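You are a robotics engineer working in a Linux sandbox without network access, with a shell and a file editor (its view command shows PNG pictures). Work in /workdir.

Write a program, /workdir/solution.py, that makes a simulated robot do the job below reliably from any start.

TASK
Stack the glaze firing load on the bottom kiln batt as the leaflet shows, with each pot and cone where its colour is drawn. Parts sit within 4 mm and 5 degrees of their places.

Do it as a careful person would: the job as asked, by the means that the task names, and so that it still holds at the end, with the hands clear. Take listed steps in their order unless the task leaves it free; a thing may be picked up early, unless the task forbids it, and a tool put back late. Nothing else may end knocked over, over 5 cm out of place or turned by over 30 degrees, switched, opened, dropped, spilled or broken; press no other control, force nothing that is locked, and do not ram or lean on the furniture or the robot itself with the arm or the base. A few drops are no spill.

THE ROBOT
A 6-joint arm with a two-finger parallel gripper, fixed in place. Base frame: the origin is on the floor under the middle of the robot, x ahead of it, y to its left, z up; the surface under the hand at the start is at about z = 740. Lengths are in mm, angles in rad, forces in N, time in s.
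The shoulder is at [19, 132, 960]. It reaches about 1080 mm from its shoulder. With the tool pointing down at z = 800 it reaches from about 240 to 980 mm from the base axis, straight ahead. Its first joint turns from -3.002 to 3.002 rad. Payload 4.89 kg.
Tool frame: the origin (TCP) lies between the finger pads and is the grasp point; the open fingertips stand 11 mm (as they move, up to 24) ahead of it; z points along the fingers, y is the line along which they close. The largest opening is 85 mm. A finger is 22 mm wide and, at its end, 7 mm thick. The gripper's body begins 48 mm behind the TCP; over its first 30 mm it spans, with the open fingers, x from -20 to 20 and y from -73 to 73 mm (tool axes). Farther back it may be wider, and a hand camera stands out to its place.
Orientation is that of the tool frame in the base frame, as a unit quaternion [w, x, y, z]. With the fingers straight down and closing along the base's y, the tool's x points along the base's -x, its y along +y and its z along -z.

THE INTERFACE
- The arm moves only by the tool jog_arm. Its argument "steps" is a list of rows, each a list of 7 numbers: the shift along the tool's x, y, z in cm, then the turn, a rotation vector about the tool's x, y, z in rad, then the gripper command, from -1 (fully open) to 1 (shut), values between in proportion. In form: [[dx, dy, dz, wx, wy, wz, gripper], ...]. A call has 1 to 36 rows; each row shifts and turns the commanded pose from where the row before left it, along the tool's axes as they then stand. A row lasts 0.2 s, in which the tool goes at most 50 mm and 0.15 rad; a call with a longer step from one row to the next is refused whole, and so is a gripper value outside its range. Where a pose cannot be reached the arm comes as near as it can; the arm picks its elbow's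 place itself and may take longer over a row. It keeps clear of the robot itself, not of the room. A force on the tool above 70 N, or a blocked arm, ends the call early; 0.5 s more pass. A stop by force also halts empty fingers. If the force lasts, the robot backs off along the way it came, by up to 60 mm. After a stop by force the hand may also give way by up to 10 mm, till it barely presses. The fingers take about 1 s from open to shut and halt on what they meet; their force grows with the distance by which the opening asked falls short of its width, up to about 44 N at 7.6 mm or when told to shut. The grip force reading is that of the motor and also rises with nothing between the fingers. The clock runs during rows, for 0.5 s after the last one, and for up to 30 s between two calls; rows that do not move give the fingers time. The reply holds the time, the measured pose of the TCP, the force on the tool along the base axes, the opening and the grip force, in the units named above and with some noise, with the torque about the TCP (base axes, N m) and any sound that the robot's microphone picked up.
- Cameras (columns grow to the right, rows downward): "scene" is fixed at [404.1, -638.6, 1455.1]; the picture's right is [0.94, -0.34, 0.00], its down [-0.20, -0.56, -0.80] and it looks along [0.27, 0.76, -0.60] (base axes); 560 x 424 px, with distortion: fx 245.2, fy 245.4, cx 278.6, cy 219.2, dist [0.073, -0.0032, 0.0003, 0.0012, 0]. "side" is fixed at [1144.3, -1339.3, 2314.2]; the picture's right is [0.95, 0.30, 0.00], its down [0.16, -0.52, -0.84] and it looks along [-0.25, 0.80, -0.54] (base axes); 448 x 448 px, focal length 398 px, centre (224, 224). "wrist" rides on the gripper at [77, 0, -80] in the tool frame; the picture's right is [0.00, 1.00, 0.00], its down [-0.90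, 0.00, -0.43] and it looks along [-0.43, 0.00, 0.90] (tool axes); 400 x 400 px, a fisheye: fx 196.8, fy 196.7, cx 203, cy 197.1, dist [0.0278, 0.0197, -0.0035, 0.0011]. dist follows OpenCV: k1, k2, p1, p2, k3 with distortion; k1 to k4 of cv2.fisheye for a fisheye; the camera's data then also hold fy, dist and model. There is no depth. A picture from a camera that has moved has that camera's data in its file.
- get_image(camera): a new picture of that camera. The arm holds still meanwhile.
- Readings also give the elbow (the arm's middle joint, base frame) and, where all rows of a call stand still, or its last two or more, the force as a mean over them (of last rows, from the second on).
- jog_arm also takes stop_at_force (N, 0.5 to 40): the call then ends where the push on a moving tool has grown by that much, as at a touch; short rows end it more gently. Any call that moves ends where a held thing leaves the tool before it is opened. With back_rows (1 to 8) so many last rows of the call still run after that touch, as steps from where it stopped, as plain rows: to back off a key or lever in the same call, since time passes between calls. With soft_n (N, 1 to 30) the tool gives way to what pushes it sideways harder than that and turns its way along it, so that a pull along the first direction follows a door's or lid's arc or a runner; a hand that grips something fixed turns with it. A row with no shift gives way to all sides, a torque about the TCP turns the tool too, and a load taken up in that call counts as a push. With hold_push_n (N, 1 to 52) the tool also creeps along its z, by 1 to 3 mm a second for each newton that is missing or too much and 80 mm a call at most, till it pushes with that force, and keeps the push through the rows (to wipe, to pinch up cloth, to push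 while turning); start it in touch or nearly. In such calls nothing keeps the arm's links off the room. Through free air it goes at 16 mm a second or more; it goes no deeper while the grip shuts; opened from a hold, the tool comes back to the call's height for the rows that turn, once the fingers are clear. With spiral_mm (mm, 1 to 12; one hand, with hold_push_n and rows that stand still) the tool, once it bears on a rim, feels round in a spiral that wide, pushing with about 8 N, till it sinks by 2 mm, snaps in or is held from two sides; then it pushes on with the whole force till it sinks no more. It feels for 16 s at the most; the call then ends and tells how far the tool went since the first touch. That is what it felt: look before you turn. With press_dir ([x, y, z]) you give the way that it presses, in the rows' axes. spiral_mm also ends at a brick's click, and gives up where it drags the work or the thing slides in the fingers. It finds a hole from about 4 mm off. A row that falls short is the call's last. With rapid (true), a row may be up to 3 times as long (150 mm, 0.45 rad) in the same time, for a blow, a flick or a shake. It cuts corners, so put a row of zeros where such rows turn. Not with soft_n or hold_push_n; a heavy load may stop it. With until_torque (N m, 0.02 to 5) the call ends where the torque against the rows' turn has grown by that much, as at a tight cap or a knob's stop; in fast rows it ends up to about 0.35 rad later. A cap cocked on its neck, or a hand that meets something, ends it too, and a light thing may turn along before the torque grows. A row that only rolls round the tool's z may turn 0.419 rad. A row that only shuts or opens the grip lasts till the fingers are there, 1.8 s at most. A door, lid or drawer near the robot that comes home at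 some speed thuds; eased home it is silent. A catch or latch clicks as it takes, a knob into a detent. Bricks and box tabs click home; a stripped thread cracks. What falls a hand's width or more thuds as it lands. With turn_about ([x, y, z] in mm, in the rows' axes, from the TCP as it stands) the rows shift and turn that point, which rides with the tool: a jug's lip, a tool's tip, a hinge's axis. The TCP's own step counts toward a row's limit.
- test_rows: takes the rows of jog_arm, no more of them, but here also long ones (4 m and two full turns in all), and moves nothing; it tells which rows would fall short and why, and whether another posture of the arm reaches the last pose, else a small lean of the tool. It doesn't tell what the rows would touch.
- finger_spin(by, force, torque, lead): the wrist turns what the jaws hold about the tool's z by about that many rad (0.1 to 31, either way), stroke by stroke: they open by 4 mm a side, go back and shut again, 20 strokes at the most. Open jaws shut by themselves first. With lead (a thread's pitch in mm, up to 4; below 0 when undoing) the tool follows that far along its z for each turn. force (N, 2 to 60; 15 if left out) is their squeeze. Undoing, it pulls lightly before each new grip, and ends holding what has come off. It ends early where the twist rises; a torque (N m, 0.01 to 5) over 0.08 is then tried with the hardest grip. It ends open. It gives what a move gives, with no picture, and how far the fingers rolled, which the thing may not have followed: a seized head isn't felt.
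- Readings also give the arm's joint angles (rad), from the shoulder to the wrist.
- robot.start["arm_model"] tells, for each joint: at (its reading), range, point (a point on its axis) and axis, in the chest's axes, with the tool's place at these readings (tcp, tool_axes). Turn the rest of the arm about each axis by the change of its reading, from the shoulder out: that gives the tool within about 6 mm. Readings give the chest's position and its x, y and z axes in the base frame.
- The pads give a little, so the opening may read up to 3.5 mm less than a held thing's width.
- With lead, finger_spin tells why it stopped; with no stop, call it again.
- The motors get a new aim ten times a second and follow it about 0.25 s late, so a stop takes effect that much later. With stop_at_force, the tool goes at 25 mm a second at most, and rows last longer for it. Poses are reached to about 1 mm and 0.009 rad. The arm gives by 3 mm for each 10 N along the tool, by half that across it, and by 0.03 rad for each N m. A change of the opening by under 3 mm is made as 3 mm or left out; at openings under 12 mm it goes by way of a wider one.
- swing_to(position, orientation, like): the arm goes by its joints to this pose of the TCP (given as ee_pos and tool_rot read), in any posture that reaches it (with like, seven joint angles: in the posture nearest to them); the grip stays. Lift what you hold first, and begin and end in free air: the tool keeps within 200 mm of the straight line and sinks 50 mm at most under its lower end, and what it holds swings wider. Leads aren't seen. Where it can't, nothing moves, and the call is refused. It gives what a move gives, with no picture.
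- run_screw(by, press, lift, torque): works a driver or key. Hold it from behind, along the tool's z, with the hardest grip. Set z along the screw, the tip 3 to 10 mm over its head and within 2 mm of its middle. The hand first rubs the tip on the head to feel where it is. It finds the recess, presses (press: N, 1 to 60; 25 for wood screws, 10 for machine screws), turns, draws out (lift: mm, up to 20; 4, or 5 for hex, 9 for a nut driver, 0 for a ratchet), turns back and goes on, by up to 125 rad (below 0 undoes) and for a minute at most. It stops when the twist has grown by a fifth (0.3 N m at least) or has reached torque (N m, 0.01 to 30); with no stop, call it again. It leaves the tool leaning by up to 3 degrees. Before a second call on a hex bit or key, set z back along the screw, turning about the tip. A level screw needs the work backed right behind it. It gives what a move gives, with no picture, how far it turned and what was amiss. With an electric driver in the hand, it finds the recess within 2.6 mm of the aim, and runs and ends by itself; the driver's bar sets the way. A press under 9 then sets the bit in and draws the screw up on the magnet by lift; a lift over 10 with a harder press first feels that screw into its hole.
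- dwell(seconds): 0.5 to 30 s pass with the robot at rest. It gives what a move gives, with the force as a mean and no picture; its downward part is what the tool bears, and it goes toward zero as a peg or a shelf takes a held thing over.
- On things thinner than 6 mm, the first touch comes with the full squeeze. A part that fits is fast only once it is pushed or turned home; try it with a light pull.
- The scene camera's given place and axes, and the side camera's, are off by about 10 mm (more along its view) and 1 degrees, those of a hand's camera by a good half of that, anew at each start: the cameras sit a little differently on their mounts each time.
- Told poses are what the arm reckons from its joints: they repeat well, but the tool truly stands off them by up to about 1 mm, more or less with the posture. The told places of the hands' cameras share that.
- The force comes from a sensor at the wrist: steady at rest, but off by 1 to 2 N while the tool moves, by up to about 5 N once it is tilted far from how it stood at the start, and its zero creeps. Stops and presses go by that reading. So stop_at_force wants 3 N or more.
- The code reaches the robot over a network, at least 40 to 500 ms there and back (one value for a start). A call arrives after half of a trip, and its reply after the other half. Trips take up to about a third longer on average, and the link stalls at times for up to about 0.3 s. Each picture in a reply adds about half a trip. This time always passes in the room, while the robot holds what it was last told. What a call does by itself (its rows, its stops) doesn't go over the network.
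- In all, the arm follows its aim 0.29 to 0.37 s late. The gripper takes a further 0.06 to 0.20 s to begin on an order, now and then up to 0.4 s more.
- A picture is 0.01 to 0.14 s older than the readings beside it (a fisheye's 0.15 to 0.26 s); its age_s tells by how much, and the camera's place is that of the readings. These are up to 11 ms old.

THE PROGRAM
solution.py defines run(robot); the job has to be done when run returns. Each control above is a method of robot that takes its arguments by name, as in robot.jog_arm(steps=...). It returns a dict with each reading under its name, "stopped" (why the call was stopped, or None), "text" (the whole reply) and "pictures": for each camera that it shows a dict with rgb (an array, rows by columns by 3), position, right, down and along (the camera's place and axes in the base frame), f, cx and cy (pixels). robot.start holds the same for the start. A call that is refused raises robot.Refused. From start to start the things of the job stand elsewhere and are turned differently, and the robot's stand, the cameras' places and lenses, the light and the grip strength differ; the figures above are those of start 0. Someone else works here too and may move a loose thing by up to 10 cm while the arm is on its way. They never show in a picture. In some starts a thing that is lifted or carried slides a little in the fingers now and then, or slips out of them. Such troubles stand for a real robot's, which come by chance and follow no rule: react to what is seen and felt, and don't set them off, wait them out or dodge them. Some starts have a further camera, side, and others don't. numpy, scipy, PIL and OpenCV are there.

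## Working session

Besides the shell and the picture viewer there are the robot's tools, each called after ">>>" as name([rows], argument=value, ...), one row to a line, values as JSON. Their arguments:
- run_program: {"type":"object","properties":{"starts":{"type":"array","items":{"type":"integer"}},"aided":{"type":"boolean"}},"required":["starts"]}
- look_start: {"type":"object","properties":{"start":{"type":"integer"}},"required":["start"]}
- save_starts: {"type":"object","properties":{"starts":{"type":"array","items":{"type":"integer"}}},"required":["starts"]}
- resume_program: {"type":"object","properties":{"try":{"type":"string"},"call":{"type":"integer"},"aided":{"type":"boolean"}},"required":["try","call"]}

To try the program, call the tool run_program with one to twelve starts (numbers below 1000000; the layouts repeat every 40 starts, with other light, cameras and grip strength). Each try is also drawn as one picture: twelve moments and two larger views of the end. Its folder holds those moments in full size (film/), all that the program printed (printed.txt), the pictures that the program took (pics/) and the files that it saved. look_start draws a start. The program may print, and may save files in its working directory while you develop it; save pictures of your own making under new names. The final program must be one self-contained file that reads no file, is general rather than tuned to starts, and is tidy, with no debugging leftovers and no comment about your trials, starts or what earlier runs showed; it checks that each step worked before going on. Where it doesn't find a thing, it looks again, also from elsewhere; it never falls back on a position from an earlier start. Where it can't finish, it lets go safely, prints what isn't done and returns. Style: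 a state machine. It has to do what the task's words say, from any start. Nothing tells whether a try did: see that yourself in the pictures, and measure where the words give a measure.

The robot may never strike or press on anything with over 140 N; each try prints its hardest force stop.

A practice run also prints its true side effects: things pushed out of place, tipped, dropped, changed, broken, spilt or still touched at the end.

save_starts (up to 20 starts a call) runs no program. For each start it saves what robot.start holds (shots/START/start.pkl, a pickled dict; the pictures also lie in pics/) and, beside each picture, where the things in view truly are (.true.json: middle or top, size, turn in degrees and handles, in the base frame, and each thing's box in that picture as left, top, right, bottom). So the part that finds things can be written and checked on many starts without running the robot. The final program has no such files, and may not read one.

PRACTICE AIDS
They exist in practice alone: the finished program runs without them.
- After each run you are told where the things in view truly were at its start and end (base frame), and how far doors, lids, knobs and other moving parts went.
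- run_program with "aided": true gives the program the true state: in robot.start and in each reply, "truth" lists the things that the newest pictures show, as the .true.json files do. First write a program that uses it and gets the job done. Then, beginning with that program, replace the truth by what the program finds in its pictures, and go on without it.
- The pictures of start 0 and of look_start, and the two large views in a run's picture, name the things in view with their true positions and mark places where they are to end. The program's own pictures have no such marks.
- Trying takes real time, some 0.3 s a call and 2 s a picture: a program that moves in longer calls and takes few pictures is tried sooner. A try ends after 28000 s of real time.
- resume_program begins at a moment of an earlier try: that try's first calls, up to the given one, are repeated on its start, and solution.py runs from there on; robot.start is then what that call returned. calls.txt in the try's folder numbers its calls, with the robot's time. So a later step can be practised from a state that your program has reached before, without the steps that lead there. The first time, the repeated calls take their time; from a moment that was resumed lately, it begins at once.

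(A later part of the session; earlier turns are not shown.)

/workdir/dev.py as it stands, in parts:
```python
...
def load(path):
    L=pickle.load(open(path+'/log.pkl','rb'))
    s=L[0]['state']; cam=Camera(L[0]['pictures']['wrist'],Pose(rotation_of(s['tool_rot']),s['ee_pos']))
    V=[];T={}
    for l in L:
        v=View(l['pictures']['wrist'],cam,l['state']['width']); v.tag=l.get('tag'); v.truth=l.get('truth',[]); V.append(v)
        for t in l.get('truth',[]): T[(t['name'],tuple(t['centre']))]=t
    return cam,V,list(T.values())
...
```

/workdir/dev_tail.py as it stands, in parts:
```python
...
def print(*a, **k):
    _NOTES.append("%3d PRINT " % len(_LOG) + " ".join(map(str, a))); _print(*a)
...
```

```bash
cd /workdir; cat src/d_view.py src/f_fit.py; cat dev.py dev_tail.py build.py n.sh ed.py mkstates.py
```

```text
from c_parts import *
# ---------------------------------------------------------------- colours
# log(red / green), log(blue / green), their spread along and across the hue, log brightness, its spread

COLOURS = {
    "white": (0.02, -0.08, 0.060, 0.025, -0.10, 0.25),
    "clay": (0.11, -0.15, 0.045, 0.025, 0.03, 0.16),
    "grey": (0.03, -0.05, 0.070, 0.035, -1.00, 0.25),
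    "terracotta": (0.45, -0.26, 0.080, 0.050, -0.32, 0.28),
    "red": (0.65, -0.16, 0.090, 0.055, -0.50, 0.28),
    "blue": (-0.26, 0.39, 0.090, 0.035, -0.75, 0.30),
    "yellow": (0.18, -0.88, 0.200, 0.070, -0.38, 0.30),
    "teal": (-0.65, -0.05, 0.170, 0.070, -0.80, 0.35),
    "pink": (0.45, 0.10, 0.100, 0.060, -0.43, 0.33),
    "green": (-0.32, -0.58, 0.130, 0.080, -0.85, 0.40),
    "board": (0.145, -0.26, 0.040, 0.028, -0.05, 0.16),
    "dark wood": (0.24, -0.28, 0.100, 0.035, -0.80, 0.35),
    "table": (-0.16, 0.15, 0.060, 0.030, -0.15, 0.25),
}
NEUTRAL, PLATE_TINT = np.array([-0.03, 0.0]), np.array([0.02, -0.095])


def tints(rgb):
    logs = np.log(rgb + 6.0)
    return logs[..., 0] - logs[..., 1], logs[..., 2] - logs[..., 1]


def classify(rgb, exposure, cast):
    """For each colour, how likely it is (0 to 255) that each pixel shows it."""
    red, blue = tints(rgb)
    brightness = np.log((rgb.max(-1) + 1) / exposure)
    clipped = (rgb[..., 0] > 250) & (rgb[..., 1] < 250)
    odds = {}
    for name, (mean_red, mean_blue, lengthwise, crosswise, level, spread) in COLOURS.items():
        cos, sin = unit(np.array([mean_red, mean_blue]) - NEUTRAL).tolist()
        a, b = red - float(mean_red + cast[0]), blue - float(mean_blue + cast[1])
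        a = np.where(clipped & (a < 0), 0.3 * a, a)
        miss = (((a * cos + b * sin) / lengthwise) ** 2 + ((b * cos - a * sin) / crosswise) ** 2
                + ((brightness - level) / spread) ** 2)
        odds[name] = (1 + miss / 6) ** -4.5 / (lengthwise * crosswise * spread)
    total = sum(odds.values()) + 1.0
    odds["white"] += odds.pop("clay")
    return {name: (255 * value / total + 0.5).astype(np.uint8) for name, value in odds.items()}


# ---------------------------------------------------------------- the hand and its camera


def fingertip(opening):
    """How far the fingertips stand ahead of the TCP."""
    return -33.0 + np.sqrt(57.5 ** 2 - (opening / 2 - 5.7) ** 2)


def hand_pieces(opening):
    """The gripper as convex pieces in the tool frame."""
    tip, face = fingertip(opening), opening / 2
    right = [box(-11, 11, face, face + 8, tip - 38, tip),
             np.vstack([box(-11, 11, face + 2, face + 8, tip - 57, tip - 16),
                        box(-14, 14, face + 8, face + 31, tip - 57, tip - 44)]),
             np.vstack([box(-20, 20, face + 1, face + 14, tip - 51, tip - 38), box(-20, 20, 6, 20, -84, -70)]),
             np.vstack([box(-14, 14, face + 18, face + 31, tip - 57, tip - 45),
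                        box(-14, 14, 30, 50 + 0.22 * opening, -95, -66)])]
    palm = np.vstack([box(-20, 20, -22, 22, -52, -50), turned((40, -68), (42, -95), count=12)])
    return right + [piece * [1, -1, 1] for piece in right] + [palm]


def rotation_of(quaternion):
    w, x, y, z = quaternion
    return Rotation.from_quat([x, y, z, w]).as_matrix()


def told_place(picture):
    axes = np.column_stack([picture["right"], picture["down"], picture["along"]])
    u, _, vt = np.linalg.svd(axes)
    return Pose(u @ vt, picture["position"])


class Camera:
    """The wrist camera: its fisheye lens, its told mount and how far that is off."""

    def __init__(self, picture, tool):
        self.focal = np.array([picture["f"], picture["fy"]], float)
        self.centre = np.array([picture["cx"], picture["cy"]], float)
        self.lens = np.array([*picture["dist"][::-1], 1.0])
        self.told_mount, self.readings = tool.inv() @ told_place(picture), 0
        self.calibrated, self.cast = False, np.zeros(2)
        self.correct(np.zeros(6))

    def correct(self, error):
        self.error, self.correction = error, Pose().nudged(error)
        self.mount = self.told_mount @ self.correction

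    def note(self, picture, tool):
        """Average the told mount over the pictures, against the noise of the readings."""
        self.readings += 1
        self.told_mount = between(self.told_mount, tool.inv() @ told_place(picture), 1 / self.readings)
        self.correct(self.error)

    def project(self, points):
        r = np.hypot(points[..., 0], points[..., 1]) + 1e-9
        theta = np.minimum(np.arctan2(r, points[..., 2]), 1.6)
        return points[..., :2] * (theta * np.polyval(self.lens, theta * theta) / r)[..., None] * self.focal + self.centre


def sample(image, pixels, method=cv2.INTER_LINEAR):
    """The image's values at pixel positions given as a 2-D array of (column, row)."""
    if pixels.dtype == np.int16:
        return cv2.remap(image, pixels, None, cv2.INTER_NEAREST, borderMode=cv2.BORDER_CONSTANT)
    return cv2.remap(image, pixels.astype(np.float32), None, method, borderMode=cv2.BORDER_CONSTANT)


class View:
    """One wrist picture, with the place it was taken from."""

    def __init__(self, picture, camera, opening):
        self.camera, self.opening = camera, opening
        self.told = told_place(picture)
        self.rgb = np.ascontiguousarray(picture["rgb"], np.uint8)
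        self.smooth = cv2.GaussianBlur(self.rgb.astype(np.float32), (0, 0), 0.6)
        self.forget()

    def forget(self):
        """Drop what was worked out under an earlier calibration."""
        self.maps = {}

    @property
    def place(self):
        return self.told @ self.camera.correction

    @property
    def tool(self):
        return self.told @ self.camera.told_mount.inv()

    def pixels(self, points):
        return self.camera.project(self.place.to_local(points))

    @property
    def clear(self):
        """1 where the picture shows the room, 0 on the hand and outside the lens's circle."""
        if "clear" not in self.maps:
            blind = np.zeros(self.rgb.shape[:2], np.uint8)
            for piece in hand_pieces(self.opening):
                outline = self.camera.project(self.camera.mount.to_local(piece))
                cv2.fillConvexPoly(blind, cv2.convexHull(outline.round().astype(np.int32)), 1)
            margin = 5 if self.camera.calibrated else 25
            blind = cv2.dilate(blind, np.ones((margin, margin), np.uint8))
            rows, columns = np.indices(blind.shape)
            radius = np.hypot(columns - self.camera.centre[0], rows - self.camera.centre[1])
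            blind[(radius > 0.5 * blind.shape[0]) & (self.smooth.max(2) < 12)] = 1
            blind[[0, -1], :] = blind[:, [0, -1]] = 1
            self.maps["clear"] = 1 - cv2.dilate(blind, np.ones((3, 3), np.uint8))
        return self.maps["clear"]

    def shows(self, pixels):
        return sample(self.clear, np.atleast_2d(pixels)[None])[0] > 0

    def likeness(self, colour, pixels):
        """From 0 to 1, how much the picture looks like the colour at the pixels."""
        if "colours" not in self.maps:
            exposure = float(np.percentile(self.smooth.max(2)[self.clear > 0], 80))
            self.maps["colours"] = classify(self.smooth, max(exposure, 120.0), self.camera.cast)
        return sample(self.maps["colours"][colour], pixels) / np.float32(255)

    @property
    def grain(self):
        """For each pixel, the cosine and sine of twice the edge's direction, scaled by how clear the edge is."""
        if "grain" not in self.maps:
            x, y = (cv2.Sobel(self.smooth, cv2.CV_32F, *order, scale=1 / 8) for order in ((1, 0), (0, 1)))
            xx, xy, yy = (x * x).sum(2), (x * y).sum(2), (y * y).sum(2)
            self.maps["grain"] = cv2.GaussianBlur(np.dstack([xx - yy, 2 * xy]) / (xx + yy + 36)[..., None], (0, 0), 0.7)
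        return self.maps["grain"]

    def covered(self, bodies, margin=5):
        """1 on and near the bodies' images."""
        mask = np.zeros(self.rgb.shape[:2], np.uint8)
        for body in bodies:
            outline = self.pixels(body.pose.to_world(np.vstack([body.shape.corners, body.shape.points])))
            cv2.fillConvexPoly(mask, cv2.convexHull(outline.round().astype(np.int32)), 1)
        return cv2.dilate(mask, np.ones((margin, margin), np.uint8))
from d_view import *
# ---------------------------------------------------------------- fitting shapes to pictures

FREE = np.array([30, 30, 30, 0.5, 0.5, 0.5])
LEVEL = np.array([30, 30, 0.02, 1e-4, 1e-4, 0.5])
MOUNT_GIVE = np.array([8, 8, 8, 0.02, 0.02, 0.02])
STEP = 0.5


def visible_contour(body, view, others=()):
    """The body's edge points in a view: local points, pixels, outward normals and kinds."""
    eye = view.place.p
    points, tangents, outward, kinds = body.shape.contour(body.pose.to_local(eye))
    if not len(points):
        return points, np.zeros((0, 2)), np.zeros((0, 2)), kinds
    world = body.pose.to_world(np.stack([points, points + 0.1 * tangents, points + 0.1 * outward]))
    pixels, ahead, outside = view.pixels(world)
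    normals = unit(ahead - pixels)[:, ::-1] * [1, -1]
    normals *= np.where(((outside - pixels) * normals).sum(1) < 0, -1, 1)[:, None]
    end_on = np.abs((unit(eye - world[0]) * (tangents @ body.pose.R.T)).sum(1)) > 0.97
    keep = view.shows(pixels) & ~end_on & (points[:, 2] > body.sunk)
    for other in others:
        if keep.any():
            keep[keep] = ~other.hides(world[0][keep], eye)
    return points[keep], pixels[keep], normals[keep], kinds[keep]


def in_the_way(others, body, eye):
    """Those of the other bodies that might hide some of this one."""
    line = np.linspace(body.centre, eye, 16)
    return [other for other in others if other is not body and other.gap(line).min() < body.shape.radius + 10
            and other.top > body.bottom + 1]


def search_lines(pixels, normals, reach):
    offsets = np.arange(-reach, reach + STEP / 2, STEP)
    return offsets, pixels[:, None] + offsets[:, None] * normals[:, None]


def strongest(response, offsets, reach):
    """For each line of responses, the offset and height of its best peak; near peaks are preferred."""
    left, here, right = response[:, :-2], response[:, 1:-1], response[:, 2:]
    offsets = offsets[1:-1]
    peaks = here * ((here >= left) & (here > right)) * np.exp(-(offsets / reach) ** 2) * (np.abs(offsets) <= reach)
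    rows, best = np.arange(len(here)), peaks.argmax(1)
    a, b, c = left[rows, best], here[rows, best], right[rows, best]
    shift = np.clip(0.5 * (a - c) / np.minimum(a - 2 * b + c, -1e-6), -1, 1)
    return offsets[best] + STEP * shift, np.where(peaks[rows, best] > 0, b, 0)


def edge_offsets(view, pixels, normals, kinds, reach):
    """How far along its normal each edge truly lies, and how clear it is (0 to 1)."""
    offsets, lines = search_lines(pixels, normals, reach + 2.0)
    colours = sample(view.smooth, lines, cv2.INTER_CUBIC)
    grey = colours.mean(2)
    step = np.linalg.norm(colours[:, 5:-1] - colours[:, 1:-5], axis=2)
    valley = np.maximum(np.minimum(grey[:, 6:], grey[:, :-6]) - grey[:, 3:-3], 0)
    valley = np.where(valley > 0, (grey[:, 6:] + grey[:, :-6]) / 2 - grey[:, 3:-3], 0)
    response = np.where((kinds == PRINT)[:, None], 5 * valley, step) * sample(view.clear, lines)[:, 3:-3]
    found, height = strongest(response, offsets[3:-3], reach)
    return found, height ** 2 / (height ** 2 + 22.0 ** 2)


def region_offsets(view, colour, pixels, normals, reach):
    """The same for the border of a patch of the given colour."""
    offsets, lines = search_lines(pixels, normals, reach + 3.5)
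    total = np.cumsum(view.likeness(colour, lines), axis=1)
    response = (2 * total[:, 6:-6] - total[:, :-12] - total[:, 12:]) / 6
    response *= sample(view.clear, lines)[:, 12:]
    found, height = strongest(np.maximum(response, 0), offsets[6:-6] + STEP / 2, reach)
    return found, np.clip(1.5 * height, 0, 1) ** 2


def fit(bodies, views, reaches=(3, 2, 1.5, 1.5), by_colour=False, others=(), camera=None, axes=np.eye(3)):
    """Move the bodies (and the camera's mount, if given) till their edges meet those in the views.

    Each body's give says how far it may shift along and turn about the axes.
    """
    starts = [(body.centre, body.pose.R) for body in bodies]
    blockers = [[in_the_way([*bodies, *others], body, view.place.p) for view in views] for body in bodies]
    size = 6 * len(bodies) + 6
    for reach in reaches:
        blocks = []
        for index, body in enumerate(bodies):
            for view, hiding in zip(views, blockers[index]):
                points, pixels, normals, kinds = visible_contour(body, view, hiding)
                if by_colour:
                    points, pixels, normals = (a[kinds == OUTLINE] for a in (points, pixels, normals))
                if len(points) < 5:
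                    continue
                if by_colour:
                    found, clarity = region_offsets(view, body.colour, pixels, normals, reach)
                else:
                    found, clarity = edge_offsets(view, pixels, normals, kinds, reach)
                place, world = view.place, body.pose.to_world(points)
                seen = place.to_local(world)
                moved = view.camera.project(seen + 0.01 * np.eye(3)[:, None])
                slope = ((moved - pixels) * normals).sum(2).T / 0.01
                own = slope @ place.R.T @ axes
                jacobian = np.zeros((len(points), size))
                jacobian[:, 6 * index:6 * index + 6] = np.hstack([own, np.cross((world - body.centre) @ axes, own)])
                jacobian[:, -6:] = -np.hstack([slope, np.cross(seen, slope)])
                blocks.append((jacobian, found, clarity, np.full(len(points), index)))
        if not blocks:
            for body in bodies:
                body.support, body.seen = 0.0, 0
            return
        jacobian, found, clarity, owner = (np.concatenate(column) for column in zip(*blocks))
        give = np.concatenate([body.give for body in bodies] + [MOUNT_GIVE if camera else np.full(6, 1e-7)])
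        drift = [np.concatenate([(body.centre - centre) @ axes, rotvec(body.pose.R @ R.T) @ axes])
                 for body, (centre, R) in zip(bodies, starts)]
        drift = np.concatenate(drift + [camera.error if camera else np.zeros(6)])
        scaled, change = jacobian * give, np.zeros(size)
        for width in (reach, reach / 2, reach / 4, reach / 4):
            weight = clarity / (1 + ((found - scaled @ change) / width) ** 2) / (0.3 + reach / 4) ** 2
            change = np.linalg.solve((scaled.T * weight) @ scaled + np.eye(size),
                                     (scaled.T * weight) @ found - drift / give)
        agree = clarity * np.exp(-((found - scaled @ change) / 0.8) ** 2)
        change *= give
        for index, body in enumerate(bodies):
            pivot = Pose(axes, body.centre)
            body.pose = pivot.nudged(change[6 * index:6 * index + 6]) @ pivot.inv() @ body.pose
            body.seen = int((owner == index).sum())
            body.support = float(agree[owner == index].sum() / max(body.seen, 1))
        if camera:
            camera.correct(camera.error + change[-6:])
import sys,pickle,glob,os,time; sys.path.insert(0,'/workdir/src')
import importlib
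for f in sorted(glob.glob('/workdir/src/[a-j]_*.py')):
    globals().update(vars(importlib.import_module(os.path.basename(f)[:-3])))
np.set_printoptions(suppress=True,linewidth=200)
def load(path):
    L=pickle.load(open(path+'/log.pkl','rb'))
    s=L[0]['state']; cam=Camera(L[0]['pictures']['wrist'],Pose(rotation_of(s['tool_rot']),s['ee_pos']))
    V=[];T={}
    for l in L:
        v=View(l['pictures']['wrist'],cam,l['state']['width']); v.tag=l.get('tag'); v.truth=l.get('truth',[]); V.append(v)
        for t in l.get('truth',[]): T[(t['name'],tuple(t['centre']))]=t
    return cam,V,list(T.values())
def named(T,n): return [t for t in T if n in t['name']]
def tpose(t): return flat_pose(*t['centre'][:2],t['foot_top_z'][0],np.radians(t['yaw']))
def overlay(v,bodies,zoom=3,centre=None,half=None,others=()):
    im=cv2.resize(v.rgb.astype(np.uint8)[:,:,::-1],None,fx=zoom,fy=zoom,interpolation=cv2.INTER_CUBIC).copy()
    m=cv2.resize(v.clear.astype(np.float32),None,fx=zoom,fy=zoom); cs,_=cv2.findContours((m>.5).astype(np.uint8),cv2.RETR_LIST,cv2.CHAIN_APPROX_NONE); cv2.drawContours(im,cs,-1,(255,255,0),1)
    for b in bodies:
        _,px,_,k=visible_contour(b,v,[o for o in [*bodies,*others] if o is not b])
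        for p,kk in zip((px+.5)*zoom-.5,k): cv2.circle(im,tuple((p*16).round().astype(int)),12,[(0,0,255),(255,0,255),(0,200,0)][kk],-1,cv2.LINE_AA,4)
    if centre is not None:
        c=((v.pixels(np.asarray(centre,float))+.5)*zoom).astype(int); h=int(half*zoom)
        im=cv2.copyMakeBorder(im,2000,2000,2000,2000,cv2.BORDER_CONSTANT)[c[1]-h+2000:c[1]+h+2000,c[0]-h+2000:c[0]+h+2000]
    return im
def sheet(ims,n,name='v/a.png'):
    ims=list(ims)
    while len(ims)%n: ims.append(np.zeros_like(ims[0]))
    cv2.imwrite(name,np.vstack([np.hstack(ims[i:i+n]) for i in range(0,len(ims),n)]))
RUNS=sorted(glob.glob('/workdir/runs/007_*'))+sorted(glob.glob('/workdir/runs/006_*'))
def calibrated(r):
    cam,V,T=load(r)
    b=Body(BATT,tpose(named(T,'batt')[0]),LEVEL); s=Body(SHELF,tpose(named(T,'shelf')[0]),LEVEL*[1,1,100,1,1,1])
    fit([b,s],V,(10,8,6,4,3,2,1.5,1.5),camera=cam); cam.calibrated=True
    for v in V: v.forget()
    return cam,V,T,b,s

def setup(r):
    cam,V,T=load(r); O=[v for v in V if v.tag=='over']
    P=find_plates(O,cam); cam.calibrated=True
    for v in V: v.forget()
    fit(P,V,(3,2,1.5,1.5),camera=cam)
    L=find_leaflet(O,P)
    return cam,V,T,P,L
def F(x,n=1): return np.round(np.asarray(x,float),n).tolist()
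KINDS={k.name:k for k in(BATTS,SHELVES,SETTERS,POTS,PROPS,HOLDERS,CONES)}
def dataset(name):
    r=glob.glob('/workdir/runs/'+name)[0]; st,L,*rest=pickle.load(open(r+'/log.pkl','rb'))
    D=pickle.load(open(r+'/set.pkl','rb')) if os.path.exists(r+'/set.pkl') else rest[1]
    cam=Camera(st['pictures']['wrist'],Pose(rotation_of(st['tool_rot']),st['ee_pos'])); cam.told_mount=Pose(*D['mount']); cam.correct(D['error']); cam.calibrated=True
    leaflet=Body(LEAFLET,Pose(*D['leaflet']),LEVEL,'white'); V=[]
    for k in D['looks']:
        o=L[k['call']-1][2]; v=View(o['pictures']['wrist'],cam,k['width']); v.call,v.state,v.truth=k['call'],k['state'],o.get('truth',[]); v.parts=[]; v.part=None; v.leaflet=leaflet
        for n,c,p,held,placed,mine in k['parts']:
            q=Part(KINDS[n],c,Pose(*p)); q.held,q.placed=held,placed; v.parts.append(q)
            if mine: v.part=q
        v.goal=k['goal'] and Pose(*k['goal']); V.append(v)
    return cam,V
def of(v,kind): return next(p for p in v.parts if p.kind is kind)
def rest(v,p): return [q for q in v.parts if q is not p]+[v.leaflet]
import builtins
def _f(x):
    if isinstance(x, Pose): return "<%.1f %.1f %.1f y%.0f t%.0f>" % (*x.p, np.degrees(x.yaw), np.degrees(x.tilt))
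    if isinstance(x, (float, np.floating)): return "%.2f" % x
    if isinstance(x, np.ndarray): return "[" + " ".join(_f(v) for v in x) + "]"
    if isinstance(x, (tuple, list)): return "(" + " ".join(_f(v) for v in x) + ")"
    return str(x)
builtins.note=lambda *a: os.environ.get('LOUD') and print(*map(_f,a),flush=True)
def truth_of(start):
    import json; T={}
    for f in glob.glob(f'/workdir/shots/{start%40}/pics/*.true.json'):
        J=json.load(open(f))
        for t in (J if isinstance(J,list) else J['things']): T[(t['name'],tuple(t['centre']))]=t
    return list(T.values())
def from_pics(name,first=0,last=10**9,widths=85):
    import json
    V=[];cam=None
    for f in sorted(glob.glob(f'/workdir/runs/{name}/pics/*_wrist.json')):
        J=json.load(open(f)); J['rgb']=cv2.imread(f[:-4]+'png')[:,:,::-1]; n=int(os.path.basename(f)[:3])
        if cam is None: cam=Camera(J,Pose(rotation_of([0,0,1,0]),np.array(J['position'])-rotation_of([0,0,1,0])@[77,0,-80]))
        elif first<=n<=last: V.append(View(J,cam,widths))
    return cam,V
from functools import lru_cache
@lru_cache(None)
def rundata(name):
    r='/workdir/runs/'+name; st,L,_=pickle.load(open(r+'/log.pkl','rb')); return st,L,pickle.load(open(r+'/states.pkl','rb'))
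def bench_at(name,call,state=None):
    st,L,S=rundata(name); c,n,D=[s for s in S if s[0]<=call and state in(None,s[1])][-1]
    B=Bench([],Body(LEAFLET,Pose(*D['leaflet']),LEVEL,'white')); B.places=places_for(['blue','yellow','teal','pink','green'],['red','white','grey']); B.mine=None
    B.boards=[Body(BOARD,Pose(*p),LEVEL,'board') for p in D['boards']]; B.fixtures=[Body(RACK if r else BATTENS,Pose(*p)) for r,p in D['fixtures']]
    for k,col,p,held,i,mine,standing in D['parts']:
        q=Part(KINDS[k],col,Pose(*p),STANDING if standing else LOOSE); q.held=held; B.parts.append(q)
        if i is not None: B.places[i].part=q
        if mine: B.mine=q
    for pl in B.places:
        if pl.part: pl.seat=B.only(pl.base).pose.inv()@pl.part.pose
    cam=Camera(st['pictures']['wrist'],Pose(rotation_of(st['tool_rot']),st['ee_pos'])); cam.told_mount=Pose(*D['mount']); cam.correct(D['error']); cam.calibrated=True; cam.cast=D['cast']
    B.cam,B.name,B.D=cam,name,D
    return B
def views_at(B,a,b):
    L=rundata(B.name)[1]; V=[]
    for i in range(a,b+1):
        if L[i-1][0]=='get_image':
            w=next(L[j][2]['width'] for j in range(i-2,-1,-1) if L[j][0]!='get_image'); v=View(L[i-1][2]['pictures']['wrist'],B.cam,w); v.call=i; v.truth=L[i-1][2].get('truth',[]); V.append(v)
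    return V
def true_at(name,call,what):
    return [(t['name'],t['centre'],t['yaw'],t['tilt']) for t in rundata(name)[1][call-1][2].get('truth',[]) if what in t['name']]

import pickle, time, os, traceback
_T0 = time.time(); _SN = []; _LOG = []
def _f(x):
    if isinstance(x, Pose):
        return "<%.1f %.1f %.1f y%.1f t%.1f>" % (*x.p, np.degrees(x.yaw), np.degrees(x.tilt))
    if isinstance(x, (bool, np.bool_)): return str(bool(x))
    if isinstance(x, (float, np.floating)): return "%.2f" % x
    if isinstance(x, np.ndarray): return "[" + " ".join(_f(v) for v in x) + "]"
    if isinstance(x, (tuple, list)): return "(" + " ".join(_f(v) for v in x) + ")"
    return str(x)
_NOTES = []; _STATES = []
def _state(job):
    b, m, c = job.bench, job.move, job.arm.camera; P = lambda p: p and (p.R, p.p)
    return dict(parts=[(p.kind.name, p.colour, P(p.pose), p.held, next((i for i, q in enumerate(b.places) if q.part is p), None), bool(m and m.part is p), p.give is STANDING) for p in b.parts],
                leaflet=P(b.leaflet.pose), boards=[P(x.pose) for x in b.boards], fixtures=[(x.shape is RACK, P(x.pose)) for x in b.fixtures],
                mount=P(c.told_mount), error=c.error, cast=c.cast, move=m and dict(goal=P(m.goal), hold=P(m.hold), tool=P(m.tool), sort=m.grip.sort, place=m.place and b.places.index(m.place)))
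def note(*a):
    _NOTES.append("%3d %4.0f " % (len(_LOG), time.time() - _T0) + " ".join(_f(x) for x in a))
    if a[0] == "==" and JOB.bench: _STATES.append((len(_LOG), a[1], _state(JOB)))
    if os.environ.get("LOUD"): print(_NOTES[-1], flush=True)
def snap(view, bodies, others, zoom=2):
    im = cv2.resize(view.rgb.astype(np.uint8)[:, :, ::-1], None, fx=zoom, fy=zoom, interpolation=cv2.INTER_CUBIC).copy()
    for b in bodies:
        _, px, _, k = visible_contour(b, view, in_the_way(others, b, view.place.p))
        for p, kk in zip((px + .5) * zoom - .5, k):
            cv2.circle(im, tuple((p * 16).round().astype(int)), 12, [(0, 0, 255), (255, 0, 255), (0, 200, 0)][kk], -1, cv2.LINE_AA, 4)
    _SN.append(("s%03d" % len(_LOG), cv2.imencode(".jpg", im, [1, 88])[1]))
class _Rec:
    def __init__(s, r): s.r, s.start, s.Refused = r, r.start, r.Refused
    def __getattr__(s, n):
        def f(**k):
            o = getattr(s.r, n)(**k); _LOG.append((n, k, o)); return o
        return f
_print = print
def print(*a, **k):
    _NOTES.append("%3d PRINT " % len(_LOG) + " ".join(map(str, a))); _print(*a)
def run(robot):
    global JOB
    try:
        JOB = Job(_Rec(robot)); JOB.run()
    except Exception as e:
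        if type(e).__name__ == "Stop": raise
        print(traceback.format_exc()[-600:])
    finally:
        if not os.environ.get("LOUD"):
            open("notes.txt", "w").write("\n".join(_NOTES) + "\n")
            pickle.dump((robot.start, _LOG, _SN), open("log.pkl", "wb")); pickle.dump(_STATES, open("states.pkl", "wb"))
            _print("calls", len(_LOG), "real", round(time.time() - _T0), "cpu", round(time.process_time()))
import glob,sys,re
dev = len(sys.argv)<2 or sys.argv[1]!='final'
out=[]
for f in sorted(glob.glob('/workdir/src/[a-z]_*.py')):
    lines=[l for l in open(f).read().split('\n') if not re.match(r'from [a-z]_\w+ import \*',l) and (dev or not l.endswith('#dev'))]
    out.append('\n'.join(lines).strip('\n'))
s='\n\n\n'.join(out)+'\n'
if dev: s+=open('/workdir/dev_tail.py').read()
open('/workdir/solution.py','w').write(s); compile(s,'solution.py','exec'); print(len(s.split('\n')),'lines')
n () 
{ 
    grep -v "track\|candid\|== [CLP]\|outline\|recheck" runs/$1/notes.txt | awk -v a=$2 -v b=$3 '$1>=a && $1<=b' | cut -c1-170 | awk '{if($2!="PRINT")$2=""; print}' | sed 's/plan step/P/; s/ on the [a-z]*//'
}
def sub(f,a,b):
    f='/workdir/src/'+f.removesuffix('.py')+'.py' if '/' not in f else f
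    s=open(f).read(); assert s.count(a)>=1,(f,a); open(f,'w').write(s.replace(a,b))
def between(f,a,b,new):
    f='/workdir/src/'+f.removesuffix('.py')+'.py' if '/' not in f else f
    s=open(f).read(); i=s.index(a); j=s.index(b,i+1) if b else len(s); open(f,'w').write(s[:i]+new+s[j:])
import sys,pickle,rp,re
tail=open('/workdir/dev_tail.py').read(); code=tail[tail.index('def _state(job)'):tail.index('def note(')]
for name in sys.argv[1:]:
    r='/workdir/runs/'+name; st,L,_=pickle.load(open(r+'/log.pkl','rb')); m=rp.module(r+'/solution.py'); exec(code,vars(m)); S=[]
    def note(*a):
        if a[0]=='==' and job.bench: S.append((len(m._LOG),a[1],m._state(job)))
    m.note=note; m.snap=lambda *a,**k:None; m.print=lambda *a:None
    job=m.Job(m._Rec(rp.Fake(st,L,10**9)))
    try: job.run()
    except rp.Stop: pass
    pickle.dump(S,open(r+'/states.pkl','wb')); print(name,len(m._LOG),len(L),flush=True)
```

```bash
cd /workdir; ls -la runs/011_*/states.pkl; ps aux | grep -i python | head
```

```text
agent    27979  0.0  0.0   4148  2724 ?        R    11:17   0:00 grep -i python
```

```bash
cd /workdir; source n.sh; n 011_start9 0 700 | tail -150
```

```text
332  P 8: white cone at [0.0, 0.0] <852.2 226.3 829.5 y-60.3 t0.0> 2.22 ((1 0.00 3.14) 0.00) [0.11 0.90 0.95 1.85 1.57 -1.98]
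334  locate [-0.28 -0.54 -0.00] 0.72 0.96 79 (0.95)
337  gripped <-0.1 -0.4 0.4 y-0.3 t0.2> [-0.10 0.10 1.10] 13.50 22.70
341  in hand True [0.24 -0.02 0.00] -0.04 0.53 24 13.50
343  in hand True [0.06 0.01 0.00] -0.03 0.70 26 13.50
347  probe 0 True [-0.71 0.00 -0.00] [-0.20 0.70 2.30]
350  check <1.4 -1.3 -0.0 y123.2 t0.0> 0.81 79
350  P 8: grey cone at [36.0, 0.0] <824.9 442.7 749.0 y-24.1 t0.0> 2.28 ((0 0.00 3.14) 0.00) [0.37 1.17 0.65 1.82 1.57 -2.35]
352  locate [-1.28 0.28 -0.00] 0.74 0.97 79 (1.00 0.97)
355  gripped <-0.6 0.1 0.7 y0.2 t0.2> [-0.20 0.10 1.80] 13.50 23.80
359  in hand True [0.35 -0.06 -0.01] 0.49 0.69 25 13.50
361  in hand True [0.04 -0.02 -0.02] 0.42 0.67 25 13.50
364  probe 0 True [0.23 -0.35 0.51] [0.00 0.30 1.20]
367  check <-1.6 0.6 0.0 y2.1 t0.0> 0.65 79
367  P 8: red cone at [-36.0, 0.0] <819.8 502.3 749.0 y97.2 t0.0> 2.30 ((0 0.14 5.24) 0.00) [0.43 1.15 0.72 2.01 1.54 -0.22]
369  locate [1.40 0.78 0.00] 0.65 0.99 79 (1.00)
372  gripped <0.1 0.2 -0.0 y-0.2 t0.3> [-0.50 0.20 1.20] 13.50 24.20
376  in hand True [-0.18 0.01 -0.00] 0.00 0.71 28 13.50
378  in hand True [-2.35 -0.08 -0.03] 0.03 0.58 28 13.50
382  probe 0 True [0.82 0.29 11.48] [-0.40 0.20 1.00]
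385  in hand True [-0.26 -0.12 0.01] -0.04 0.59 26 13.50
387  probe 1 True [-0.30 -0.02 13.05] [-0.90 0.40 1.60]
390  in hand True [0.04 0.01 0.00] 0.09 0.60 26 13.50
393  probe 2 True [0.71 -0.04 10.61] [-1.10 -0.30 0.50]
398  probe 3 True [-0.11 1.46 1.03] [-0.50 0.10 1.60]
401  check <-0.8 -0.0 0.0 y-119.4 t0.0> 0.76 79
401  == INSPECT
407  review step 5: white shelf at [0.0, 0.0] <0.4 0.1 0.1 y0.1 t0.0> 0.68 1225
407  review step 6: pink pot at [-66.0, 36.0] <0.4 -0.5 0.0 y-0.7 t0.0> 0.64 334
407  review step 6: green pot at [66.0, 36.0] <-0.2 0.6 0.0 y3.1 t0.0> 0.64 337
407  review step 7: terracotta holder at [0.0, -48.0] <5.6 3.0 0.0 y0.8 t0.0> 0.59 513
407  == SEEK
413  review step 5: white shelf at [0.0, 0.0] <0.0 0.2 0.1 y0.1 t0.0> 0.68 1170
413  review step 6: pink pot at [-66.0, 36.0] <0.4 -0.5 0.0 y1.1 t0.0> 0.65 348
413  review step 6: green pot at [66.0, 36.0] <-0.1 0.5 0.0 y1.2 t0.0> 0.71 332
413  found red cone <882.0 220.9 830.5 y175.9 t0.8> 0.63 False
413  found grey cone <812.1 225.8 831.3 y175.1 t0.5> 0.67 False
413  == SURVEY
433  found white cone <886.3 323.8 739.8 y96.7 t86.5> 0.34 False
433  == SURVEY
453  found red cone <879.9 227.1 830.9 y176.0 t14.3> 0.61 False
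453  found white cone <702.2 679.0 751.2 y54.9 t84.1> 0.39 False
453  == SURVEY
473  found white cone <946.2 235.1 825.9 y37.8 t3.8> 0.44 False
473  == SURVEY
493  found red cone <883.5 219.5 831.2 y168.2 t8.0> 0.75 False
493  found terracotta holder <830.6 224.1 825.5 y176.2 t0.0> 0.28 True
493  found white cone <684.1 740.7 764.1 y-162.8 t106.6> 0.35 False
493  plan aside <776.7 -113.3 749.0 y-9.0 t0.0> 1.28 ((0 0.14 3.14) 0.00)
495  locate [-7.02 5.05 -0.03] 0.58 0.92 55 (0.62 0.54)
498  gripped <0.3 -0.5 0.5 y-0.3 t0.1> [-0.70 0.00 1.60] 13.50 22.80
502  in hand True [0.95 -0.37 0.01] 0.01 0.68 25 13.50
504  touch True [0.12 0.35 1.58] [-0.40 0.80 2.30]
507  check <0.6 -1.4 -0.0 y123.4 t0.0> 0.89 79
507  P 7: terracotta holder at [0.0, -48.0] <830.6 224.1 825.5 y176.2 t0.0> 0.73 ((0 0.00 3.14) 0.00) [0.12 0.87 1.07 1.94 1.57 0.18]
509  locate [0.29 -0.00 0.00] 0.36 0.31 169 (0.35)
512  gripped <0.5 -0.5 0.5 y0.1 t0.3> [-1.10 0.80 1.70] 28.10 25.70
516  in hand True [-0.16 -0.12 -0.01] -0.18 0.24 148 28.10
518  touch True [-0.48 -0.14 0.31] [-0.90 0.60 1.70]
521  check <4.6 1.0 0.0 y0.2 t0.0> 0.39 169
521  P 7: terracotta holder at [0.0, -48.0] <849.1 225.4 825.5 y175.2 t0.0> 0.74 ((0 0.00 3.14) 0.00) [0.11 0.92 0.97 1.89 1.57 0.20]
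523  locate [-0.10 0.13 0.00] 0.39 0.29 169 (0.34)
526  gripped <-0.2 -0.1 0.5 y0.2 t0.3> [-1.30 0.20 2.30] 28.10 25.70
530  in hand True [-1.26 -0.17 -0.02] -0.31 0.24 148 28.10
532  touch True [-0.23 -0.48 0.20] [0.30 0.70 1.10]
535  check <2.5 1.0 0.0 y0.0 t0.0> 0.35 169
535  == SEEK
541  review step 5: white shelf at [0.0, 0.0] <-0.0 0.1 0.1 y0.0 t0.0> 0.68 1225
541  review step 6: pink pot at [-66.0, 36.0] <0.6 -0.3 0.0 y-2.5 t0.0> 0.62 278
541  review step 6: green pot at [66.0, 36.0] <-0.0 0.7 0.0 y-0.4 t0.0> 0.68 332
541  found terracotta holder <872.1 223.7 825.5 y-5.3 t0.0> 0.41 True
541  P 7: terracotta holder at [0.0, -48.0] <872.1 223.7 825.5 y-5.3 t0.0> 0.75 ((0 0.00 0.00) 0.00) [0.11 0.98 0.85 1.84 1.57 0.20]
543  locate [-0.03 -0.11 -0.00] 0.65 0.53 169 (0.53)
546  gripped <0.7 -0.6 -0.2 y0.2 t0.3> [-0.70 0.20 1.50] 28.10 25.80
550  in hand True [-0.34 -0.24 -0.03] -0.25 0.52 147 28.10
552  touch True [1.01 0.31 0.42] [-0.80 0.00 2.80]
555  check <-0.8 -0.2 -0.0 y179.4 t0.0> 0.60 169
555  P 8: red cone at [-36.0, 0.0] <777.1 -114.8 749.0 y114.4 t0.0> 2.22 ((0 0.00 5.24) 0.00) [-0.34 0.77 1.44 2.21 1.57 -1.29]
557  locate [0.69 2.33 0.00] 0.66 0.98 79 (0.87)
560  gripped <-0.2 0.1 0.2 y0.3 t0.0> [-0.40 0.40 1.90] 13.50 24.60
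564  in hand True [0.31 -0.09 0.01] -0.01 0.65 24 13.50
566  in hand True [0.23 -0.02 0.00] -0.02 0.65 25 13.50
570  probe 0 True [0.65 0.21 0.55] [-0.10 0.70 0.90]
573  check <0.8 -1.1 0.0 y1.9 t0.0> 0.66 79
573  P 8: white cone at [0.0, 0.0] <684.1 740.7 764.1 y-162.8 t106.6> inf None None
573 PRINT choose: there is no grip for step 8: white cone at [0.0, 0.0]
573  == RECOVER
573  == SEEK
579  found white cone <555.5 604.5 739.1 y65.0 t3.3> 0.64 False
579  P 8: white cone at [0.0, 0.0] <555.5 604.5 739.1 y65.0 t3.3> 2.26 ((0 0.00 1.05) 0.00) [0.73 0.92 1.18 2.07 1.62 -1.45]
581  locate [-1.91 1.73 -0.01] 0.19 0.56 78 (0.86)
581  == SEEK
587  found white cone <620.1 696.7 748.3 y95.1 t9.1> 0.35 False
587  found grey cone <645.8 723.7 748.9 y45.7 t10.8> 0.47 False
587  P 8: grey cone at [36.0, 0.0] <645.8 723.7 748.9 y45.7 t10.8> 2.73 ((1 0.00 0.00) 0.00) [0.74 1.18 0.68 2.05 1.55 -0.06]
589  locate [4.07 -1.65 -0.00] 0.28 0.01 55 (0.65 0.06)
592  gripped <0.3 0.4 0.0 y-0.2 t0.4> [-0.20 -0.20 1.00] 5.70 0.10
592 PRINT pick: the fingers shut to 6 mm
592  == RECOVER
594  == SEEK
600  found white cone <548.8 601.0 749.2 y66.2 t4.8> 0.69 False
600  P 8: white cone at [0.0, 0.0] <548.8 601.0 749.2 y66.2 t4.8> 2.39 ((0 0.00 1.05) 0.00) [0.69 0.84 1.31 2.21 1.50 -1.51]
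602  locate [4.24 -1.04 0.04] 0.24 0.49 55 (0.54)
605  gripped <-0.8 0.6 0.5 y0.3 t0.3> [-0.50 -0.20 1.80] 7.30 0.00
605 PRINT pick: the fingers shut to 7 mm
605  == RECOVER
607  == SEEK
613  found white cone <636.5 716.0 748.7 y161.1 t3.1> 0.50 False
613  P 8: white cone at [0.0, 0.0] <636.5 716.0 748.7 y161.1 t3.1> 2.76 ((1 0.28 5.24) 0.00) [0.69 1.13 0.78 2.08 1.37 -1.07]
615  locate [2.89 0.24 0.01] 0.29 -0.25 55 (0.33)
618  gripped <-1.2 -0.2 -0.1 y0.3 t0.2> [-0.20 0.10 1.60] 6.50 1.10
618 PRINT pick: the fingers shut to 6 mm
618  == RECOVER
620  == SEEK
626  found white cone <514.0 598.6 751.4 y-87.0 t86.2> 0.31 False
626  P 8: white cone at [0.0, 0.0] <514.0 598.6 751.4 y-87.0 t86.2> 3.83 ((0 0.87 1.05) 0.00) [0.61 1.23 0.55 1.22 1.25 0.51]
628  locate [-0.44 -1.19 0.05] 0.46 0.68 69 (0.84)
631  gripped <-0.0 0.3 -0.4 y0.0 t0.6> [0.40 0.70 2.30] 6.80 0.00
631 PRINT pick: the fingers shut to 7 mm
631  == RECOVER
633  == SEEK
639  found white cone <579.5 794.3 740.3 y32.1 t14.5> 0.46 False
639  P 8: white cone at [0.0, 0.0] <579.5 794.3 740.3 y32.1 t14.5> 3.84 ((0 0.42 0.00) 0.00) [0.81 1.18 0.75 2.22 1.47 0.33]
641  locate [-0.17 2.04 0.02] 0.51 0.87 79 (0.89)
644  gripped <-0.0 -0.6 -0.8 y-0.1 t0.4> [-0.20 -0.10 1.10] 6.80 0.00
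644 PRINT pick: the fingers shut to 7 mm
644  == RECOVER
646  == SEEK
652  found white cone <520.9 722.4 741.0 y66.0 t14.6> 0.48 False
652  P 8: white cone at [0.0, 0.0] <520.9 722.4 741.0 y66.0 t14.6> 2.52 ((1 0.00 1.05) 0.00) [0.93 1.12 0.78 1.90 1.83 -1.28]
654  locate [0.81 4.98 0.00] 0.12 0.11 79 (0.27)
654  == SEEK
660  found white cone <578.8 599.8 743.0 y97.2 t12.0> 0.39 False
660  P 8: white cone at [0.0, 0.0] <578.8 599.8 743.0 y97.2 t12.0> 2.82 ((1 0.00 1.05) 0.00) [0.76 0.95 1.11 2.04 1.78 -1.99]
662  locate [3.54 -1.27 -0.01] 0.26 0.28 55 (0.39)
665  gripped <0.0 0.2 0.3 y-0.5 t0.1> [-0.60 0.60 1.60] 7.30 0.00
665 PRINT pick: the fingers shut to 7 mm
665  == RECOVER
667  == SEEK
673  found white cone <603.7 800.7 748.8 y131.1 t12.3> 0.28 False
673  P 8: white cone at [0.0, 0.0] <603.7 800.7 748.8 y131.1 t12.3> 3.81 ((1 0.28 4.19) 0.00) [0.85 1.18 0.77 2.35 1.63 0.68]
675  locate [-1.26 -2.72 -0.02] 0.28 -0.26 79 (0.60)
678  gripped <0.3 -0.3 0.3 y0.2 t0.3> [-0.40 0.80 1.60] 6.80 0.00
678 PRINT pick: the fingers shut to 7 mm
678  == RECOVER
680  == SEEK
686  found white cone <636.6 698.7 752.1 y121.1 t26.2> 0.29 False
686  == FINISH
686 PRINT Not done: step 8: white cone at [0.0, 0.0]
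686 PRINT Not done: step 8: grey cone at [36.0, 0.0]
```

```bash
cd /workdir; export OMP_NUM_THREADS=1 OPENBLAS_NUM_THREADS=1; cat > th.py <<'E'
import sys,pickle
name=sys.argv[1]; a,b=int(sys.argv[2]),int(sys.argv[3]); whats=sys.argv[4:]
st,L,_=pickle.load(open('runs/'+name+'/log.pkl','rb')); last={}
for i in range(a,min(b,len(L))+1):
    n,k,o=L[i-1]
    if n!='get_image': continue
    for t in o.get('truth',[]):
        if any(w in t['name'] for w in whats):
            key=(tuple(round(c,1) for c in t['centre']),round(t['yaw'],1),round(t.get('tilt',0),1))
            if key not in last.setdefault(t['name'],[]):
                last[t['name']].append(key); print(i,t['name'],*key)
E
python th.py 011_start9 300 420 holder cone shelf; grep "track" runs/011_start9/notes.txt | awk '$1>=320 && $1<=410'; python - <<'E'
import pickle
st,L,_=pickle.load(open('runs/011_start9/log.pkl','rb'))
print(L[400][2]['truth'][:3])
E
```

```text
301 perforated shelf (850.0, 179.0, 822.0) 175.0 0
301 cone holder (857.0, 227.0, 865.0) 176.0 2
301 red firing cone (822.0, 503.0, 779.0) 95.0 0
301 white firing cone (832.0, 383.0, 779.0) 95.0 0
306 cone holder (854.0, 226.0, 834.0) 175.0 0
323 white firing cone (855.0, 222.0, 903.0) 54.0 1
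325 white firing cone (855.0, 223.0, 877.0) 54.0 0
332 white firing cone (855.0, 224.0, 860.0) 54.0 0
341 cone holder (853.0, 225.0, 834.0) 175.0 0
341 white firing cone (855.0, 223.0, 904.0) 55.0 0
343 white firing cone (855.0, 223.0, 878.0) 56.0 0
350 cone holder (852.0, 224.0, 834.0) 175.0 0
350 white firing cone (854.0, 223.0, 860.0) 56.0 0
367 cone holder (852.0, 224.0, 834.0) 176.0 0
367 white firing cone (853.0, 223.0, 860.0) 56.0 0
376 red firing cone (889.0, 219.0, 904.0) 57.0 0
378 red firing cone (889.0, 220.0, 877.0) 56.0 0
385 cone holder (851.0, 224.0, 834.0) 175.0 0
385 red firing cone (885.0, 220.0, 877.0) 56.0 0
385 white firing cone (852.0, 223.0, 860.0) 55.0 0
390 red firing cone (885.0, 219.0, 877.0) 55.0 0
401 cone holder (848.0, 224.0, 834.0) 176.0 0
401 red firing cone (884.0, 221.0, 860.0) 54.0 0
401 white firing cone (849.0, 223.0, 860.0) 56.0 0
323 1720 track holder <-0.5 -0.1 -0.0 y-0.2 t0.0> 0.80 179
325 1726 track holder <0.2 -0.1 0.0 y0.1 t0.0> 0.74 151
332 1750 track holder <0.1 0.2 0.0 y-0.0 t0.0> 0.73 189
341 1792 track holder <0.3 0.5 0.0 y0.5 t0.0> 0.74 181
343 1800 track holder <0.3 -0.0 -0.0 y-0.1 t0.0> 0.69 152
350 1834 track holder <0.2 0.9 0.0 y0.2 t0.0> 0.67 190
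359 1879 track holder <-0.1 0.2 0.0 y0.0 t0.0> 0.74 76
361 1888 track holder <-0.2 0.2 -0.0 y0.0 t0.0> 0.64 54
367 1915 track holder <0.6 0.5 0.0 y0.2 t0.0> 0.74 157
376 1955 track holder <0.2 -0.1 0.0 y-0.0 t0.0> 0.70 155
378 1964 track holder <0.2 0.0 0.0 y0.0 t0.0> 0.65 120
385 1991 track holder <1.2 0.4 0.0 y-0.6 t0.0> 0.62 116
390 2015 track holder <0.2 0.1 0.0 y0.1 t0.0> 0.60 116
401 2073 track holder <2.8 -0.3 0.0 y1.0 t0.0> 0.77 145
407 2100 track batt <-0.3 0.2 0.0 y-0.0 t0.0> 0.90 222
[{'name': 'bottom kiln batt', 'centre': [850.0, 179.0, 750.0], 'size': [220.0, 160.0, 21.0], 'yaw': 175.0, 'tilt': 0, 'foot_top_z': [740.0, 761.0]}, {'name': 'kiln prop', 'centre': [845.0, 121.0, 788.0], 'size': [26.0, 26.0, 73.0], 'yaw': 66.0, 'tilt': 0, 'foot_top_z': [752.0, 825.0]}, {'name': 'round setter', 'centre': [853.0, 215.0, 757.0], 'size': [51.0, 51.0, 11.0], 'yaw': -163.0, 'tilt': 0, 'foot_top_z': [752.0, 763.0]}]
```

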